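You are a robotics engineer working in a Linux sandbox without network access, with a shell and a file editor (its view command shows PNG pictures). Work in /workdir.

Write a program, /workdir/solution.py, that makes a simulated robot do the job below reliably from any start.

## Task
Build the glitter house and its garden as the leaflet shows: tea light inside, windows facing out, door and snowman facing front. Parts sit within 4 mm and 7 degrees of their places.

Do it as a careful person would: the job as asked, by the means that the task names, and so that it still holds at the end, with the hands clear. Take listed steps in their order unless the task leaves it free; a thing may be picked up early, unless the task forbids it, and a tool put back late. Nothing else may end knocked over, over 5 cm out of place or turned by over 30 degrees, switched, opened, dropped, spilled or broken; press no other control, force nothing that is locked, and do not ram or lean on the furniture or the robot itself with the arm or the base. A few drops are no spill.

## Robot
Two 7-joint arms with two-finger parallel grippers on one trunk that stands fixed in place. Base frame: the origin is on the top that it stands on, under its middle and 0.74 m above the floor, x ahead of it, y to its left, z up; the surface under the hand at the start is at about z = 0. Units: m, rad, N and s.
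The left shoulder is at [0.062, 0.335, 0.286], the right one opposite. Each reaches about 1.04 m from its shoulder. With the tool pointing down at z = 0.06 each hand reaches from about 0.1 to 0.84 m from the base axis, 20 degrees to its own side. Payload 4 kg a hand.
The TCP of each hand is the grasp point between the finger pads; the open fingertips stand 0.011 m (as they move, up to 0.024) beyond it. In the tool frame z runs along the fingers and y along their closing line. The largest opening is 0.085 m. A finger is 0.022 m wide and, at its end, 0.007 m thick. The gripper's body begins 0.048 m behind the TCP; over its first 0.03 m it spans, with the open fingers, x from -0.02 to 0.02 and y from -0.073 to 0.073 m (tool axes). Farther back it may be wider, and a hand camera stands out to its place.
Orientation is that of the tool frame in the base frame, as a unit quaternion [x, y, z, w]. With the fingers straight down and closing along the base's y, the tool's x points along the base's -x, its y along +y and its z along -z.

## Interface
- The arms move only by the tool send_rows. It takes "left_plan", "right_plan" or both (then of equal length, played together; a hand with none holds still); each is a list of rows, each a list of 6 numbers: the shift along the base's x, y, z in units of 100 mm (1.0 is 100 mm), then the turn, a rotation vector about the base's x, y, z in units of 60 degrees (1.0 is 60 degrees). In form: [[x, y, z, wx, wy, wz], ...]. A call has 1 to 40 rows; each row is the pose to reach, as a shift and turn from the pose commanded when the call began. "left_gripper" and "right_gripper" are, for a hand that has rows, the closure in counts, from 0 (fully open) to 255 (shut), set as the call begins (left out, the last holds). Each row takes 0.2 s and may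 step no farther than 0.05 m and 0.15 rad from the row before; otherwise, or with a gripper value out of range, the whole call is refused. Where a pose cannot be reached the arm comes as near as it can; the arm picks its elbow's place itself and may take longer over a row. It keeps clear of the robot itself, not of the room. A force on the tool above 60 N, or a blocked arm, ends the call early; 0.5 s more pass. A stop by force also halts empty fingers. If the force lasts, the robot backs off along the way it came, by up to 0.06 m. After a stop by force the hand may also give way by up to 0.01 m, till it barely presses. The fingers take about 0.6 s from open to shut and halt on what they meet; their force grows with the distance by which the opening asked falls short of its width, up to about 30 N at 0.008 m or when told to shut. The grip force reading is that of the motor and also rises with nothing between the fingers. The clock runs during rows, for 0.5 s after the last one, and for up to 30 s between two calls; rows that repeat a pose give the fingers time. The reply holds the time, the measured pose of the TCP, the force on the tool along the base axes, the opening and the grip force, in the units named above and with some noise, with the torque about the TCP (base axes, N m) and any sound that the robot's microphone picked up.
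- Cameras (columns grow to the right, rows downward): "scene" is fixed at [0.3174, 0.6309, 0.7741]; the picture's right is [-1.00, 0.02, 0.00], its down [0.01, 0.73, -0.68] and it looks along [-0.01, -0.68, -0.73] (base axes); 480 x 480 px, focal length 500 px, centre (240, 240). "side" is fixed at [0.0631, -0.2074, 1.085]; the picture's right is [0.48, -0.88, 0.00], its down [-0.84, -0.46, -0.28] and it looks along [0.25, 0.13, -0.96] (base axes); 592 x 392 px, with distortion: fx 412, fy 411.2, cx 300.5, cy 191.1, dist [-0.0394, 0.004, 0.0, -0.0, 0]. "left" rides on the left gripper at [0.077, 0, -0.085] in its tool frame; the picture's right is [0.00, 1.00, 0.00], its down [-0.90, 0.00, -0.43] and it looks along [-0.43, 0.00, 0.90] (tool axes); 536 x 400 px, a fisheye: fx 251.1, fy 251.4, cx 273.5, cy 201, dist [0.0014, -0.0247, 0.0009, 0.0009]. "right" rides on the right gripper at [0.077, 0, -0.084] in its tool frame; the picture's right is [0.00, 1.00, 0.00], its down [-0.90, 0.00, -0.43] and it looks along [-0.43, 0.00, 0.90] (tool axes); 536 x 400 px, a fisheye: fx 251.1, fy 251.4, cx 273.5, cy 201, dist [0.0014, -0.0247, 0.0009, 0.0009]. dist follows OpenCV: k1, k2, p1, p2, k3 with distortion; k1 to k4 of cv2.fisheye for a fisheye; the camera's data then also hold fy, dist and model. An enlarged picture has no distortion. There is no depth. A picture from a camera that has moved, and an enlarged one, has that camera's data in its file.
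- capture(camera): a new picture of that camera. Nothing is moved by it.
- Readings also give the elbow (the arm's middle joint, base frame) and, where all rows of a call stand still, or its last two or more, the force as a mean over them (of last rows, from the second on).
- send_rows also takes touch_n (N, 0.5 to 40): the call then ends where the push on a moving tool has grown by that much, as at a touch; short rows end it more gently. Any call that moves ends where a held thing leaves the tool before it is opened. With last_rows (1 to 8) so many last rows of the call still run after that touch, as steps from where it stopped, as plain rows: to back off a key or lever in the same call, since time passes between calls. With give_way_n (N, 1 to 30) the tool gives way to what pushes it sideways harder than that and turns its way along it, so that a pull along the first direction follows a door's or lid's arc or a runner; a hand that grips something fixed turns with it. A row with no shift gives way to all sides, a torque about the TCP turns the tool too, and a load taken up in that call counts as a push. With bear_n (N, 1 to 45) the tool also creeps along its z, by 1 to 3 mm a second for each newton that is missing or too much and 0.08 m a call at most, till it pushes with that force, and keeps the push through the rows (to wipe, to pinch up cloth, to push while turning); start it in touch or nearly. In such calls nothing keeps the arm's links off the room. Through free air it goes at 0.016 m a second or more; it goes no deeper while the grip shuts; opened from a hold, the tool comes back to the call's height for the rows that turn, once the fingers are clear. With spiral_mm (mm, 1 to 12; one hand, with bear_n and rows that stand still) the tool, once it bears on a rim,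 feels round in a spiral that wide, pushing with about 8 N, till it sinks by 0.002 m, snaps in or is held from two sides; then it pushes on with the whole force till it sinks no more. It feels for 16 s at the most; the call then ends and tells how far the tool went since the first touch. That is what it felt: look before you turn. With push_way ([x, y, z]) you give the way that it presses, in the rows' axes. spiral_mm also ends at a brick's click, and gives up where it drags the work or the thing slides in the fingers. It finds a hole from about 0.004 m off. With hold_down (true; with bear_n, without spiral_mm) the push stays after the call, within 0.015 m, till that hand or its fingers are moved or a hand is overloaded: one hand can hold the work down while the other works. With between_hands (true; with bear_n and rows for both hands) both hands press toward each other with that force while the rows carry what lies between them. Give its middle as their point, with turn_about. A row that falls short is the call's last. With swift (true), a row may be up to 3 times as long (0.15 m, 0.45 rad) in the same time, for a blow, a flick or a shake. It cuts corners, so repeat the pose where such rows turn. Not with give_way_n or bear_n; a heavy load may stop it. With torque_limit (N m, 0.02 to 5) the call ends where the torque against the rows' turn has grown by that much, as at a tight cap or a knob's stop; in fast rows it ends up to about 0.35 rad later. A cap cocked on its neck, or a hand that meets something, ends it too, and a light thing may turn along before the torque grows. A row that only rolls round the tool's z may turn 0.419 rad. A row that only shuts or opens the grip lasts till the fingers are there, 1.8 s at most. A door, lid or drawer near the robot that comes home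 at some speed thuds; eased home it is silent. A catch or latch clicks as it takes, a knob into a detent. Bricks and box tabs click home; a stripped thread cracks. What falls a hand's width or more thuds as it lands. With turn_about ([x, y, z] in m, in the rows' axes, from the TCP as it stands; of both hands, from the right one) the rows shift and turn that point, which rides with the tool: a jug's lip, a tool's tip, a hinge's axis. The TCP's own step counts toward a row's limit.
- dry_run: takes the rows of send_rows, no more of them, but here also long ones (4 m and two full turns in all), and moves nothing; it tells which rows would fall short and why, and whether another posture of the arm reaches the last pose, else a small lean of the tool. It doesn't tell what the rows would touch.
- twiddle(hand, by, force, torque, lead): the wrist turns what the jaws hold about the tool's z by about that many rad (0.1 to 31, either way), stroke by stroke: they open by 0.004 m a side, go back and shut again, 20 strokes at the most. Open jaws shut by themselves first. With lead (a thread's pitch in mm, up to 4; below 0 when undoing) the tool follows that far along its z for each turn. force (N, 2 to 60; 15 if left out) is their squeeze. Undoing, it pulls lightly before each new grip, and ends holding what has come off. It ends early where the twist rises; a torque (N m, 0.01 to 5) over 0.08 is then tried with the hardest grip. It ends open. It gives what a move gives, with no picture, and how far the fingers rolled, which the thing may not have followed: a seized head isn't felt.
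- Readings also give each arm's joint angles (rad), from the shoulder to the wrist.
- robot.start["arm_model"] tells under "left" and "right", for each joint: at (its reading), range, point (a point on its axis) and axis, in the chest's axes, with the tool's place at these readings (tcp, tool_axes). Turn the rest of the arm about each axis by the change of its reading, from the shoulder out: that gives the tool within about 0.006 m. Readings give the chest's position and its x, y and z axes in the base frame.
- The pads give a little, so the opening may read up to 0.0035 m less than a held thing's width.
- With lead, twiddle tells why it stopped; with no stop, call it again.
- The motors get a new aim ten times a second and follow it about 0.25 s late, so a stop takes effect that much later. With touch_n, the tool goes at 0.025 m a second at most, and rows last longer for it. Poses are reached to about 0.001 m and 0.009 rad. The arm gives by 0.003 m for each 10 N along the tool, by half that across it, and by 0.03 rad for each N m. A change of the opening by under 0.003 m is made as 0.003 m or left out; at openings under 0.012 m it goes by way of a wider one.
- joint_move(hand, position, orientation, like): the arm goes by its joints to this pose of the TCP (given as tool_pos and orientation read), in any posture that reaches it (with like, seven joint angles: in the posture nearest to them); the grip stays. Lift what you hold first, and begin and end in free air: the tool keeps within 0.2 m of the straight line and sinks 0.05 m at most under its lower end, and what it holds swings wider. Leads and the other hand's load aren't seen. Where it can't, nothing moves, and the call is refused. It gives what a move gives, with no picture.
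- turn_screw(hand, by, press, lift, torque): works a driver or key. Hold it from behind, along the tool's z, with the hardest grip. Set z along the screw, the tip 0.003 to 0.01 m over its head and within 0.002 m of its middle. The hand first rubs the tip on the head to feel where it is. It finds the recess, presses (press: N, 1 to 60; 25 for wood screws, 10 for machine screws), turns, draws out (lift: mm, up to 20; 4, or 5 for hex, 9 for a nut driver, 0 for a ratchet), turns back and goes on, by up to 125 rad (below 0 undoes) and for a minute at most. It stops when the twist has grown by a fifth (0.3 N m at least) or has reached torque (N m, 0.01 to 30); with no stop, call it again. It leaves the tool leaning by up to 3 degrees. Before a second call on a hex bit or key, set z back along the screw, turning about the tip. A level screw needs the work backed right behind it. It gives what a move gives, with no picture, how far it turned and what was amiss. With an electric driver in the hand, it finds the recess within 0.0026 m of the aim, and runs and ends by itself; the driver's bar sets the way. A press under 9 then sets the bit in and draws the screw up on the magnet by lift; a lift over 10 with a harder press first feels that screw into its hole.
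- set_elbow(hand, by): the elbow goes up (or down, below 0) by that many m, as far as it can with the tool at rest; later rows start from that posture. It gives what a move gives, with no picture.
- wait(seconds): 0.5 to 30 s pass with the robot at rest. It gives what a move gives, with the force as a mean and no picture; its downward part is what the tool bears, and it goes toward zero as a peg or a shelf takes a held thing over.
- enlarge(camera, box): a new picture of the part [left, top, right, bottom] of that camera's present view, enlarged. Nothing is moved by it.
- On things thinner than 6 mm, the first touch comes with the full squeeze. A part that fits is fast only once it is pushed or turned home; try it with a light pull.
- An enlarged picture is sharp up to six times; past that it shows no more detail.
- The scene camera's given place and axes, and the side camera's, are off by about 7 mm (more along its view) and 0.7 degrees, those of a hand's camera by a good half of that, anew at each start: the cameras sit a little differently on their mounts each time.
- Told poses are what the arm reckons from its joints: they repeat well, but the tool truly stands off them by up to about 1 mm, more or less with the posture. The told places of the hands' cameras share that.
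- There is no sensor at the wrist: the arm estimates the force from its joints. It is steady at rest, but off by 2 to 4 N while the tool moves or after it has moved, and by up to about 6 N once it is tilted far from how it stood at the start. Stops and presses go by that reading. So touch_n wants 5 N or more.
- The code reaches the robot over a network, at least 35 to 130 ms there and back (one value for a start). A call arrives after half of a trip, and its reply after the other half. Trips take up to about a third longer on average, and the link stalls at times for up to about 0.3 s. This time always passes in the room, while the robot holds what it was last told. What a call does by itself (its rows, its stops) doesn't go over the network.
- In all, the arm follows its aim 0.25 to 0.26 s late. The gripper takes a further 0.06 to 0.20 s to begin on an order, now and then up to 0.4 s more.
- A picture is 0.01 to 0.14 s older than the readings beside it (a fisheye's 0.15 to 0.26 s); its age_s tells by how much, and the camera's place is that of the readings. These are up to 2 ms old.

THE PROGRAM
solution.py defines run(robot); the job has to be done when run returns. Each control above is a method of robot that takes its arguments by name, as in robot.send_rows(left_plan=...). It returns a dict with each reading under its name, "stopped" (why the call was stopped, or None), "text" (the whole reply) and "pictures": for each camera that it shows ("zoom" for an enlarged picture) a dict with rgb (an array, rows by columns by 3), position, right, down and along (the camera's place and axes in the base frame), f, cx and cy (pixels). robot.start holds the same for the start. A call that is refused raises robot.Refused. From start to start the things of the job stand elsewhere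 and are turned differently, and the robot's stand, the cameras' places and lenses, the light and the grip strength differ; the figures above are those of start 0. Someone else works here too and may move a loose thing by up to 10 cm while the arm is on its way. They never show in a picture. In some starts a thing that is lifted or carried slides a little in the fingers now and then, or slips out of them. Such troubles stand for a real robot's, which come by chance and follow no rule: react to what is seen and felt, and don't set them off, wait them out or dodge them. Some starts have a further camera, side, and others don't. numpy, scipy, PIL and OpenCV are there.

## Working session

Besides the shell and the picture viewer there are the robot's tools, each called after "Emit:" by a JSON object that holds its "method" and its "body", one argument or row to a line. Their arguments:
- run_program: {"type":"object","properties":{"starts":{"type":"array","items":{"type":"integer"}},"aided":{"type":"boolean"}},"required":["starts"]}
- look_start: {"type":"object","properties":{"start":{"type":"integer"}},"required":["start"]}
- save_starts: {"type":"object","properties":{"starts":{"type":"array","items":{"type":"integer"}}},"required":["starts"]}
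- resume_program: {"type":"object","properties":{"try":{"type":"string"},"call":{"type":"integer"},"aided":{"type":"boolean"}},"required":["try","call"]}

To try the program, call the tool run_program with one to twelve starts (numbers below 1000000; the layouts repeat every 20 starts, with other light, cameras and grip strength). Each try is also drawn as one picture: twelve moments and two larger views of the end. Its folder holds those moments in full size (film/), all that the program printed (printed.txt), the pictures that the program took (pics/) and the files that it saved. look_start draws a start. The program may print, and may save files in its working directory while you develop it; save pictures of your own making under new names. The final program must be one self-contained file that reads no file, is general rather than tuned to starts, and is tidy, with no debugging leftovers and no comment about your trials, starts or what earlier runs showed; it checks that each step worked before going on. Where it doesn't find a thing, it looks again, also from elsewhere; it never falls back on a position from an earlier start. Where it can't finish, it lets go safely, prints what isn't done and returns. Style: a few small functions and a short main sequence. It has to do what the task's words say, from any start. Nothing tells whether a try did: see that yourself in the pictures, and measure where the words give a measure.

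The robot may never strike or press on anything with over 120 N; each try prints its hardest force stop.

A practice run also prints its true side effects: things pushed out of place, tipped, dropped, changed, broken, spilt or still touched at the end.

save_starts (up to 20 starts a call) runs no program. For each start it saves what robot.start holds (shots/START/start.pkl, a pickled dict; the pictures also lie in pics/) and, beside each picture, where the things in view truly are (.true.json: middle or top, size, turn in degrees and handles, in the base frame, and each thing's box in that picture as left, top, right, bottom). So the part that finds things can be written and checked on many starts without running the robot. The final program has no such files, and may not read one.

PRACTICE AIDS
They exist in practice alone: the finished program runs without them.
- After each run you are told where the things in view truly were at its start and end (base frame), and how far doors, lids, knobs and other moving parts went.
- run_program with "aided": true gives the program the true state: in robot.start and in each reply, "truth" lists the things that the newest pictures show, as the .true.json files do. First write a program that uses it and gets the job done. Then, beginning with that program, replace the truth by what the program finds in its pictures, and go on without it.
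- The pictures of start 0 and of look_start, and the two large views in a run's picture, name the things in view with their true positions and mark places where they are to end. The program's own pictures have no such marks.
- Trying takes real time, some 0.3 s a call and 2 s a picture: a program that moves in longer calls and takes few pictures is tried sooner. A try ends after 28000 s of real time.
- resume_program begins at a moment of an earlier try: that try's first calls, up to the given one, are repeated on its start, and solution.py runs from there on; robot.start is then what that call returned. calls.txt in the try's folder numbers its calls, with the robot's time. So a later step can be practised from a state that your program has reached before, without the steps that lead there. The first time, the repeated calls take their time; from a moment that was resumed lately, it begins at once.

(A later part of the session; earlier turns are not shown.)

```bash
cd /workdir; awk '$1>=577 && $1<=680' runs/052_start238/log.txt | sed 's/, /,/g; s/\.0\b//g' | grep -v "RAISED" | cut -c1-150 | uniq -f2 | head -40; grep -c . runs/052_start238/log.txt; grep "spot.*tray\|mark.*tray" runs/052_start238/log.txt | cut -c1-170
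```

```text
 577 1446.8   send_rows right gap 85 0 F [-1.8,-1,-0.1] z 182.7 stopped in row 3 (right hand): the arm was blocked; the commanded pose is now the meas
 577 1446.8 PRINT left green tree half: stopped in row 3 (right hand): the arm was blocked; the commanded pose is now the measured one
 582 1451.7   send_rows right gap 85 0.1 F [-0.4,-1.2,-0.7] z 187.8 stopped in row 4 (right hand): the arm was blocked (hand on something outside); th
 582 1451.7 PRINT left green tree half: stopped in row 4 (right hand): the arm was blocked (hand on something outside); the commanded pose is now the 
 584 1454.3   SHORT [-2.9 -1.7  0.5] 0.3 [-79.  47.  -8.  63.  -3.  87. -27.] 4
 587 1456.8   send_rows right gap 85 0.1 F [-1.4,-2.4,0.4] z 185.3 stopped in row 3 (right hand): the arm was blocked (hand on something outside); the
 587 1456.8 PRINT left green tree half: stopped in row 3 (right hand): the arm was blocked (hand on something outside); the commanded pose is now the 
 592 1461.8   send_rows right gap 85 0.1 F [0.2,-0.2,-0.6] z 174.5 stopped in row 2 (right hand): the arm was blocked; the commanded pose is now the m
 592 1461.8 PRINT left green tree half: stopped in row 2 (right hand): the arm was blocked; the commanded pose is now the measured one
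 597 1466.9   send_rows right gap 85 0.1 F [0.7,-1.1,0.6] z 174.6 stopped in row 2 (right hand): the arm was blocked; the commanded pose is now the me
 597 1466.9 PRINT left green tree half: stopped in row 2 (right hand): the arm was blocked; the commanded pose is now the measured one
 599 1469.6   SHORT [-2.8 -1.7 -0. ] 0.6 [-78.  48.  -7.  63.  -3.  87. -27.] 4
 602 1471.9   send_rows right gap 85 0.1 F [-1.3,-1.4,1.3] z 171.4 stopped in row 2 (right hand): the arm was blocked; the commanded pose is now the m
 602 1471.9 PRINT left green tree half: stopped in row 2 (right hand): the arm was blocked; the commanded pose is now the measured one
 604 1474.2   send_rows right gap 85 0.1 F [-1.5,-0.1,0.9] z 188.1 stopped in row 3 (right hand): the arm was blocked; the commanded pose is now the m
 604 1474.2 PRINT left green tree half: stopped in row 3 (right hand): the arm was blocked; the commanded pose is now the measured one
 606 1476.9   send_rows right gap 85 0.1 F [0.3,-1.9,-0.2] z 175.1 stopped in row 4 (right hand): the arm was blocked; the commanded pose is now the m
 606 1476.9 PRINT left green tree half: stopped in row 4 (right hand): the arm was blocked; the commanded pose is now the measured one
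 608 1479.7   SHORT [-1.9 -2.   2.2] 0.5 [-78.  47.  -6.  64.  -4.  86. -26.] 4
 611 1482.5   send_rows right gap 85 0 F [1.2,-2.1,-0.3] z 184.3 stopped in row 4 (right hand): the arm was blocked (hand on something outside); the c
 611 1482.5 PRINT left green tree half: stopped in row 4 (right hand): the arm was blocked (hand on something outside); the commanded pose is now the 
 613 1485.3   send_rows right gap 85 0.1 F [0.5,-0.7,0] z 174.7 stopped in row 5 (right hand): the arm was blocked; the commanded pose is now the meas
 613 1485.3 PRINT left green tree half: stopped in row 5 (right hand): the arm was blocked; the commanded pose is now the measured one
 618 1490.1   send_rows right gap 85 0.1 F [-0.2,-2.3,-0.2] z 177.6 stopped in row 2 (right hand): the arm was blocked; the commanded pose is now the 
 618 1490.1 PRINT left green tree half: stopped in row 2 (right hand): the arm was blocked; the commanded pose is now the measured one
 623 1495.1   send_rows right gap 85 0.1 F [0.6,-0.5,0.6] z 183.6 stopped in row 3 (right hand): the arm was blocked (hand on something outside); the 
 623 1495.1 PRINT left green tree half: stopped in row 3 (right hand): the arm was blocked (hand on something outside); the commanded pose is now the 
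 623 1495.1 PRINT GAVE UP left green tree half : the left green tree half does not get to its place
 625 1496.5   send_rows right gap 85 0.1 F [-0.7,-0.8,-2.5] z 199 stopped in row 4 (right hand): the arm was blocked; the commanded pose is now the me
 627 1497.9   send_rows right gap 85 0 F [-0.9,-1.7,0.1] z 200.9 stopped in row 3 (right hand): the arm was blocked (hand on something outside); the c
 627 1497.9 PRINT right green tree half: stopped in row 3 (right hand): the arm was blocked (hand on something outside); the commanded pose is now the
 629 1500.7   send_rows right gap 85 0.1 F [0.7,-1.8,0.1] z 203.9 stopped in row 3 (right hand): the arm was blocked; the commanded pose is now the me
 629 1500.7 PRINT right green tree half: stopped in row 3 (right hand): the arm was blocked; the commanded pose is now the measured one
 631 1503.6   send_rows right gap 85 0 F [-0.2,-2.4,-1.5] z 205.9 stopped in row 3 (right hand): the arm was blocked (hand on something outside); the 
 631 1503.6 PRINT right green tree half: stopped in row 3 (right hand): the arm was blocked (hand on something outside); the commanded pose is now the
 633 1506.7   send_rows right gap 85 0.1 F [-0.1,-2.9,-1.1] z 210.9 stopped in row 4 (right hand): the arm was blocked; the commanded pose is now the 
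 633 1506.7 PRINT right green tree half: stopped in row 4 (right hand): the arm was blocked; the commanded pose is now the measured one
 635 1509.5   send_rows right gap 85 0.1 F [-1,-3,-2.5] z 214.9 stopped in row 3 (right hand): the arm was blocked (hand on something outside); the co
 635 1509.5 PRINT right green tree half: stopped in row 3 (right hand): the arm was blocked (hand on something outside); the commanded pose is now the
 637 1512.3   send_rows right gap 85 0 F [-1.2,-4.4,-0.6] z 216.7 stopped in row 3 (right hand): the arm was blocked (hand on something outside); the 
487
  51   86.4 spot #1 tray 0.39 [282.2, -542.0, 0.0, -0.0, -0.0, -99.8]
  51   86.4 #1 mark tray 0.29 d[-6.4, -2.2, 0.0, 0.0, 0.0, 9.8] 
```

View /workdir/runs/052_start238/film.png

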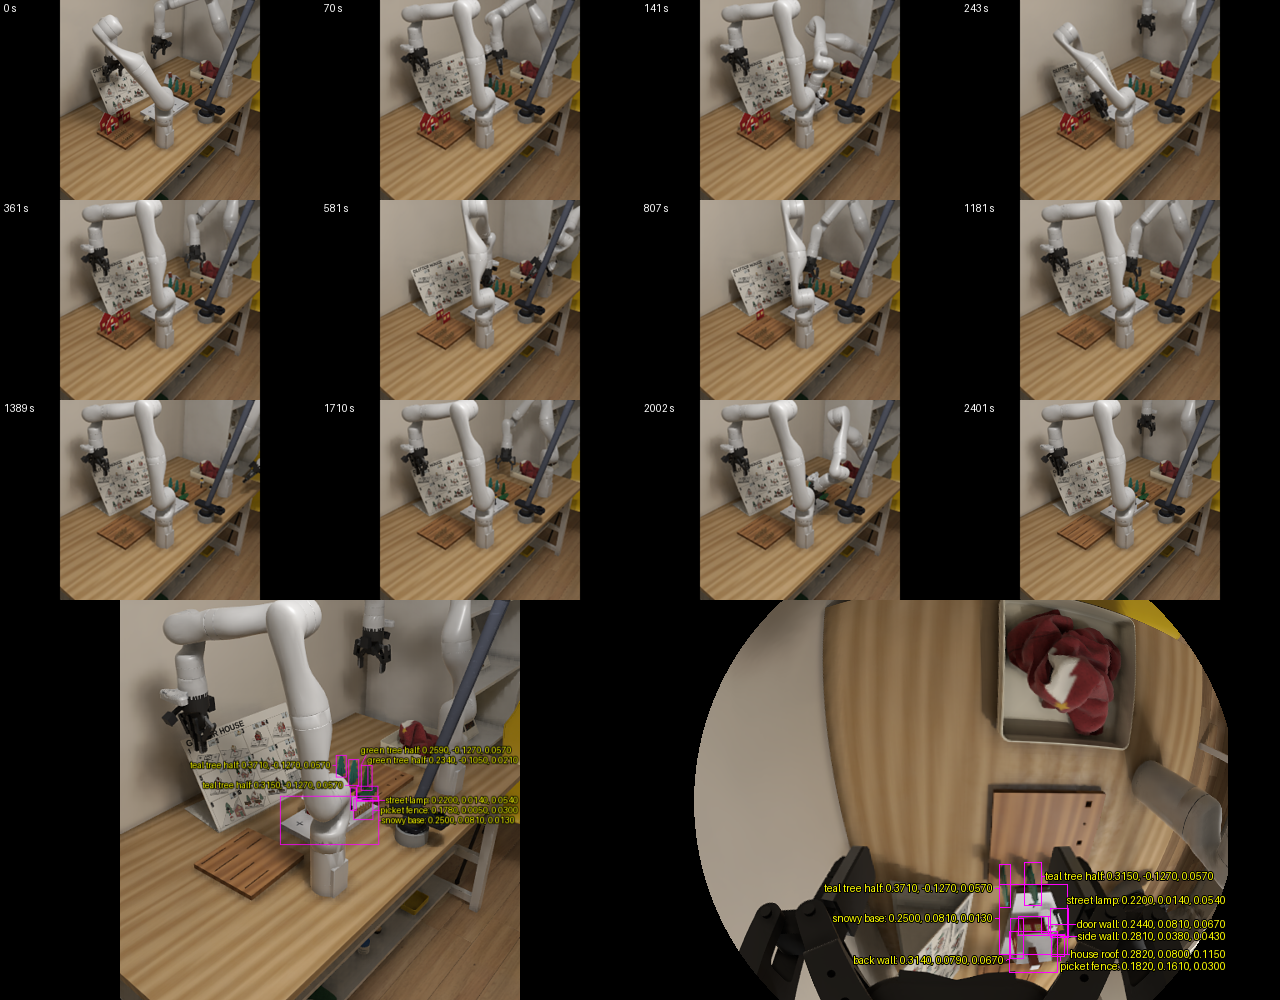

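```bash
cd /workdir; f() { awk -v a=$2 -v b=$3 '$1>=a && $1<=b' runs/052_start$1/log.txt | sed 's/, /,/g; s/\.0\b//g; s/send_rows//' | grep -v "RAISED\|inspect\| 1v " | cut -c1-$5 | head -$4; echo; }; n=$(grep -m1 "left wall NONE" runs/052_start220/log.txt | awk '{print $1}'); f 220 $((n-48)) $((n+3)) 24 230; f 223 245 345 22 170
```

```text
 332  688.9 #46 measure base 0.81 true[0.4,0.4,-0.1] | left wall 0.71 d[-0.7,-0,-0.1,0,0.3,-0] true[0.3,0.2,0.8] y-9/171 t180/0.4 seat[0.1,0.5,121,-0.2,0.4,0.3]
 332  688.9 #46 measure base 0.81 true[0.6,0.3,-0] | left wall 0.86 d[-0,0,0.1,-0,-0.1,-0] true[0.4,0.2,0.9] y-9/-9 t180/179.7 seat[0.3,0.9,193,0.5,-179.7,0.4]
 333  691.9 PRINT left wall: it has shifted too far in the hand
 334  693.3    right gap 2.9 32.2 F [0.7,-0.9,-1.8] z 216.6  
 338  697.3   dry: left hand would fall short: row 24,25,26,27,28 (row 24: the arm would meet the other arm; short by 0.008 m and 0.175 rad; no clear posture reaches the last pose from 
 340  697.3   dry: left hand would fall short: row 24,25,26,27,28 (row 24: the arm would meet the other arm; short by 0.005 m and 0.105 rad; no clear posture reaches the last pose from 
 342  697.3   dry: left hand would fall short: row 31,32,33,34,35,36,37 (row 31: the arm would meet the other arm; short by 0.007 m and 0.157 rad; no clear posture reaches the last po
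 344  697.3   dry: left hand would fall short: row 24,25,26,27,28 (row 24: the arm would meet the other arm; short by 0.007 m and 0.157 rad; no clear posture reaches the last pose from 
 346  697.3   dry: left hand would fall short: row 24,25,26,27,28 (row 24: the arm would meet the other arm; short by 0.005 m and 0.105 rad; no clear posture reaches the last pose from 
 348  697.3   dry: left hand would fall short: row 22,23,24,25,26 (row 22: the arm would meet the other arm; short by 0.003 m and 0.07 rad; no clear posture reaches the last pose from h
 350  697.3   dry: left hand would fall short: row 18,19,20,21,22,23,24,25,26,27 (row 18: the arm would meet the other arm; short by 0.014 m and 0.367 rad; no clear posture reaches
 352  697.3   dry: left hand would fall short: row 24,25,26,27,28 (row 24: the arm would meet the other arm; short by 0.008 m and 0.192 rad; no clear posture reaches the last pose from 
 354  697.3   dry: left hand would fall short: row 24,25,26,27,28 (row 24: the arm would meet the other arm; short by 0.006 m and 0.14 rad; no clear posture reaches the last pose from h
 356  697.3   dry: left hand would fall short: row 31,32,33,34,35,36,37 (row 31: the arm would meet the other arm; short by 0.005 m and 0.122 rad; another posture of the arm reaches t
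 358  697.3   dry: left hand would fall short: row 23,24,25,26 (row 23: the arm would meet the other arm; short by 0.006 m and 0.087 rad; no clear posture reaches the last pose from here
 360  697.3   dry: left hand would fall short: row 24,25,26,27,28 (row 24: the arm would meet the other arm; short by 0.008 m and 0.175 rad; no clear posture reaches the last pose from 
 362  697.3   dry: left hand would fall short: row 24,25,26,27,28 (row 24: the arm would meet the other arm; short by 0.006 m and 0.105 rad; no clear posture reaches the last pose from 
 364  697.3   dry: left hand would fall short: row 22,23,24,25,26 (row 22: the arm would meet the other arm; short by 0.004 m and 0.105 rad; another posture of the arm reaches the last 
 366  697.3   dry: left hand would fall short: row 18,19,20,21,22,23,24,25,26,27 (row 18: the arm would meet the other arm; short by 0.011 m and 0.367 rad; another posture of the a
 368  697.3   dry: left hand would fall short: row 23,24,25,26 (row 23: the arm would meet the other arm; short by 0.009 m and 0.122 rad; another posture of the arm reaches the last pose
 370  697.3   dry: left hand would fall short: row 24,25,26,27,28 (row 24: the arm would meet the other arm; short by 0.008 m and 0.192 rad; no clear posture reaches the last pose from 
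 372  697.3   dry: left hand would fall short: row 24,25,26,27,28 (row 24: the arm would meet the other arm; short by 0.006 m and 0.122 rad; no clear posture reaches the last pose from 
 374  697.3   dry: left hand would fall short: row 24,25,26,27,28 (row 24: the arm would meet the other arm; short by 0.008 m and 0.209 rad; no clear posture reaches the last pose from 
 376  697.3   dry: left hand would fall short: row 24,25,26,27,28 (row 24: the arm would meet the other arm; short by 0.006 m and 0.14 rad; no clear posture reaches the last pose from h

 255  543.1 choose left wall right on table lean 0/0 grip [0,-11,27]
 259  571.3 #37 check left wall 0.97 d[-1.2,0.4,0.7,0.1,-0.2,0.1] true[-0.5,0.4,-0.3] y179/179 t64/63.8
 262  576    right gap 60 37.7 F [-1.1,0,1.7] z 30.8  
 263  577.6 pick left wall
 270  588.3 #38 measure left wall 0.98 d[-0.4,0.1,-0.6,-0.4,0.3,0.2] true[-1,-0.1,0] y88/88 t64/64.1 seat[-0.2,-38.4,18.8,-0.2,0.6,-0.1]
 273  590.8 #39 measure left wall 0.98 d[0.2,-0.1,-0.1,0,-0,0.1] true[-0.5,-0.1,-0.1] y89/89 t64/63.7 seat[0.1,-7.1,3,0.2,-0,-0.1]
 274  593.6    right gap 60 36.6 F [-0.7,1.8,1.9] z 31  
 275  594.9    right gap 60 37.1 F [-0.7,1.8,2] z 31  
 277  594.9 #40 measure left wall 0.97 d[-0,0,-0.2,-0.1,0,-0.1] true[-0.9,0.1,-0.5] y89/89 t64/64.2 seat[-0.2,-0.3,0.2,-0.4,0.1,-0]
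 277  594.9 lower 8->-0.3
 281  598.7 #41 measure left wall 0.33 d[-0.1,3.3,0.2,-8.1,-0.4,0] true[-0.3,0.4,-7.9] y89/89 t90/72.3 seat[-0.3,3,0.4,-8.4,-0.3,-0]
 281  598.7 #41 measure!WIDE left wall 0.94 d[-0.1,-0.3,-0,-25.7,-0.4,0.1] true[-0.4,0.3,-0.1] y89/89 t90/90 seat[-0.2,-0.6,0.2,-26.1,-0.3,0.1]
 281  598.7 place left wall
 287  609.4 choose HANDOVER [left wall right on table lean 0/52 grip [0,-11,14]] left wall left on base lean 52/0 grip [0,0,51]
 290  616.8 #42 check left wall 0.88 d[0.2,-0.2,-0.8,0.2,-0,-0] true[-1.2,0.1,-0.4] y89/89 t90/89.8
 293  622.1   SHORT [0.8 1.1 7.2] 0.4 [ 67.  44.  -7. 101.   8.  35. -79.] 4
 293  622.1    right gap 0 26.6 F [0.6,-1.6,12.1] z 26.9  
 295  626.6   SHORT [-0.6 -0.9 -6.7] 0.6 [ 66.  38.  -8.  99.   6.  43. -77.] 6
 301  637.3 spot #43 left wall 0.63 [222.2,148,1.9,-67.6,-68.7,69.6]
 310  673.6 fit_closely #45 examine left wall 0.89 2v True col 0.81 [221.1,147.9,1.7,-69.7,-69.4,69.1] true[-0.1,-0,0.5] y90/90 t90/90.3
 310  673.6 find_again left wall
 314  687.3 choose HANDOVER [left wall right on table lean 0/52 grip [0,-11,14]] left wall left on base lean 52/0 grip [0,0,51]
```

```bash
cd /workdir; f() { awk -v a=$2 -v b=$3 '$1>=a && $1<=b' runs/052_start$1/log.txt | sed 's/, /,/g; s/\.0\b//g; s/send_rows//' | grep -v "RAISED\| 1v " | cut -c1-$5 | head -$4; echo; }; grep -B4 -A2 "passed its limit" runs/052_start230/log.txt | sed 's/, /,/g; s/\.0\b//g' | cut -c1-190; f 230 745 790 12 170; f 234 340 360 6 170
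```

```text
 650 1614.8 #86 inspect left wall 0.95 d[0.2,-0.1,-0.9,-0.2,0.1,0.4] true[0.2,-0.6,0.5] y-179/-179 t0/0.2
 650 1614.8 inspect False
 655 1625.8 choose HANDOVER [right wall right on table lean 0/45 grip [0,-11,14]] right wall left on base lean 45/0 grip [0,0,51]
 659 1636.9 #87 check right wall 0.98 d[0.4,0,1.8,-0.2,-0.2,-0.1] true[-1.1,0.9,0.5] y-158/-158 t90/90.1
 662 1641   send_rows right gap 0 23.3 F [1.9,0,4.3] z 27.2 stopped in row 2 (right hand): the force on the tool passed its limit at 79 N (the readings are from after the stop); the commande
 664 1644.7 pick RAISED Lost right wall
 671 1657.3 spot #88 right wall 0.54 [158.6,28.4,2.3,-26.2,114.6,-111.2]
 746 1822.1    left gap 11.9 0.1 F [0.3,-0.2,1.5] z 290.9  ['heard: thud']
 747 1823.7 DROPPED [325.8,-13.9,290.9]
 747 1823.7 PRINT left green tree half: the held thing left the tool
 748 1825    left gap 0 27 F [0.3,-0.2,1.5] z 290.9  
 754 1835.1 spot #101 left green tree half 0.63 [327.6,-13.5,20.5,1.9,-1.4,-90.8]
 762 1873.1 fit_closely #103 examine left green tree half 0.9 2v True col 0.90 [326.1,-14.7,20.4,1,-1.2,-89.3] true[1.1,-0.4,0.6] y-89/-89 t1/1.4
 762 1873.1 find_again left green tree half
 774 1907.4 #104 inspect base 0.87 d[0.9,-0.7,-0,-0,-0,0.1] true[0.7,0.7,-0.5] y-89/-89 t0/0.2
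 774 1907.4 #104 inspect tea light 0.72 d[-0.2,0.4,-0.4,-0.4,0.3,0] true[1.2,0.1,1.2] y4/-89 t0/0.3
 774 1907.4 #104 inspect door wall 0.89 d[-0.4,0.4,-1.1,2.2,0.2,-0.1] true[0.8,0.5,0.1] y-89/-89 t2/2.4
 774 1907.4 #104 inspect left wall 0.95 d[0.2,-0.1,-1.1,-0.2,0,0.3] true[0.6,0.7,0.4] y-179/-179 t0/0.2
 774 1907.4 #104 inspect right wall 0.86 d[-0.4,0.1,-1,0.3,0.1,0] true[0.4,0.8,0.3] y1/1 t0/0.3

 342  664.1    left gap 12 0 F [0.6,-0.4,0.3] z 262.8  ['heard: thud']
 343  665.7 DROPPED [210.7,-241.3,262.8]
 343  665.7 PRINT left green tree half: the held thing left the tool
 344  667.1    left gap 0 24.3 F [0.7,-0.6,0.5] z 262.8  
 353  688.4 spot #56 left green tree half 0.17 [216.5,-268.3,1.7,56.2,88.7,89.1]
 359  718.2 fit_closely #58 examine left green tree half 0.92 2v True col 0.42 [217.4,-269.1,2,-79.9,49.1,-48.6] true[-0.8,-0.2,0] y-63/-63 t90/90
```

```bash
cd /workdir; ls; wc -l src/*.py; cat dev/ed.py; cat dev/build.py
```

```text
dev
pics
runs
shots
solution.py
src
start0
   236 src/a_geometry.py
   284 src/b_models.py
   464 src/c_vision.py
   183 src/d_robot.py
    86 src/e_routes.py
   238 src/f_finding.py
   218 src/g_planning.py
   257 src/h_building.py
  1966 total
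def sub(f,a,b,n=1):
    f=f if '/' in f else [p for p in __import__('glob').glob('/workdir/src/*.py') if p.split('/')[-1].startswith(f)][0]
    s=open(f).read(); assert a in s,(f,a); open(f,'w').write(s.replace(a,b) if n==0 else s.replace(a,b,n))
def between(f,a,b,new):
    f=f if '/' in f else [p for p in __import__('glob').glob('/workdir/src/*.py') if p.split('/')[-1].startswith(f)][0]
    s=open(f).read(); i=s.index(a); j=s.index(b,i+1) if b else len(s); open(f,'w').write(s[:i]+new+s[j:])
import glob,sys
src=''.join(open(f).read() for f in sorted(glob.glob('/workdir/src/*.py')))
open('/workdir/dev/sol.py','w').write(src)
extra=''.join(open(f).read() for f in sys.argv[2:])
if len(sys.argv)>1: open('/workdir/solution.py','w').write(src+extra)
```

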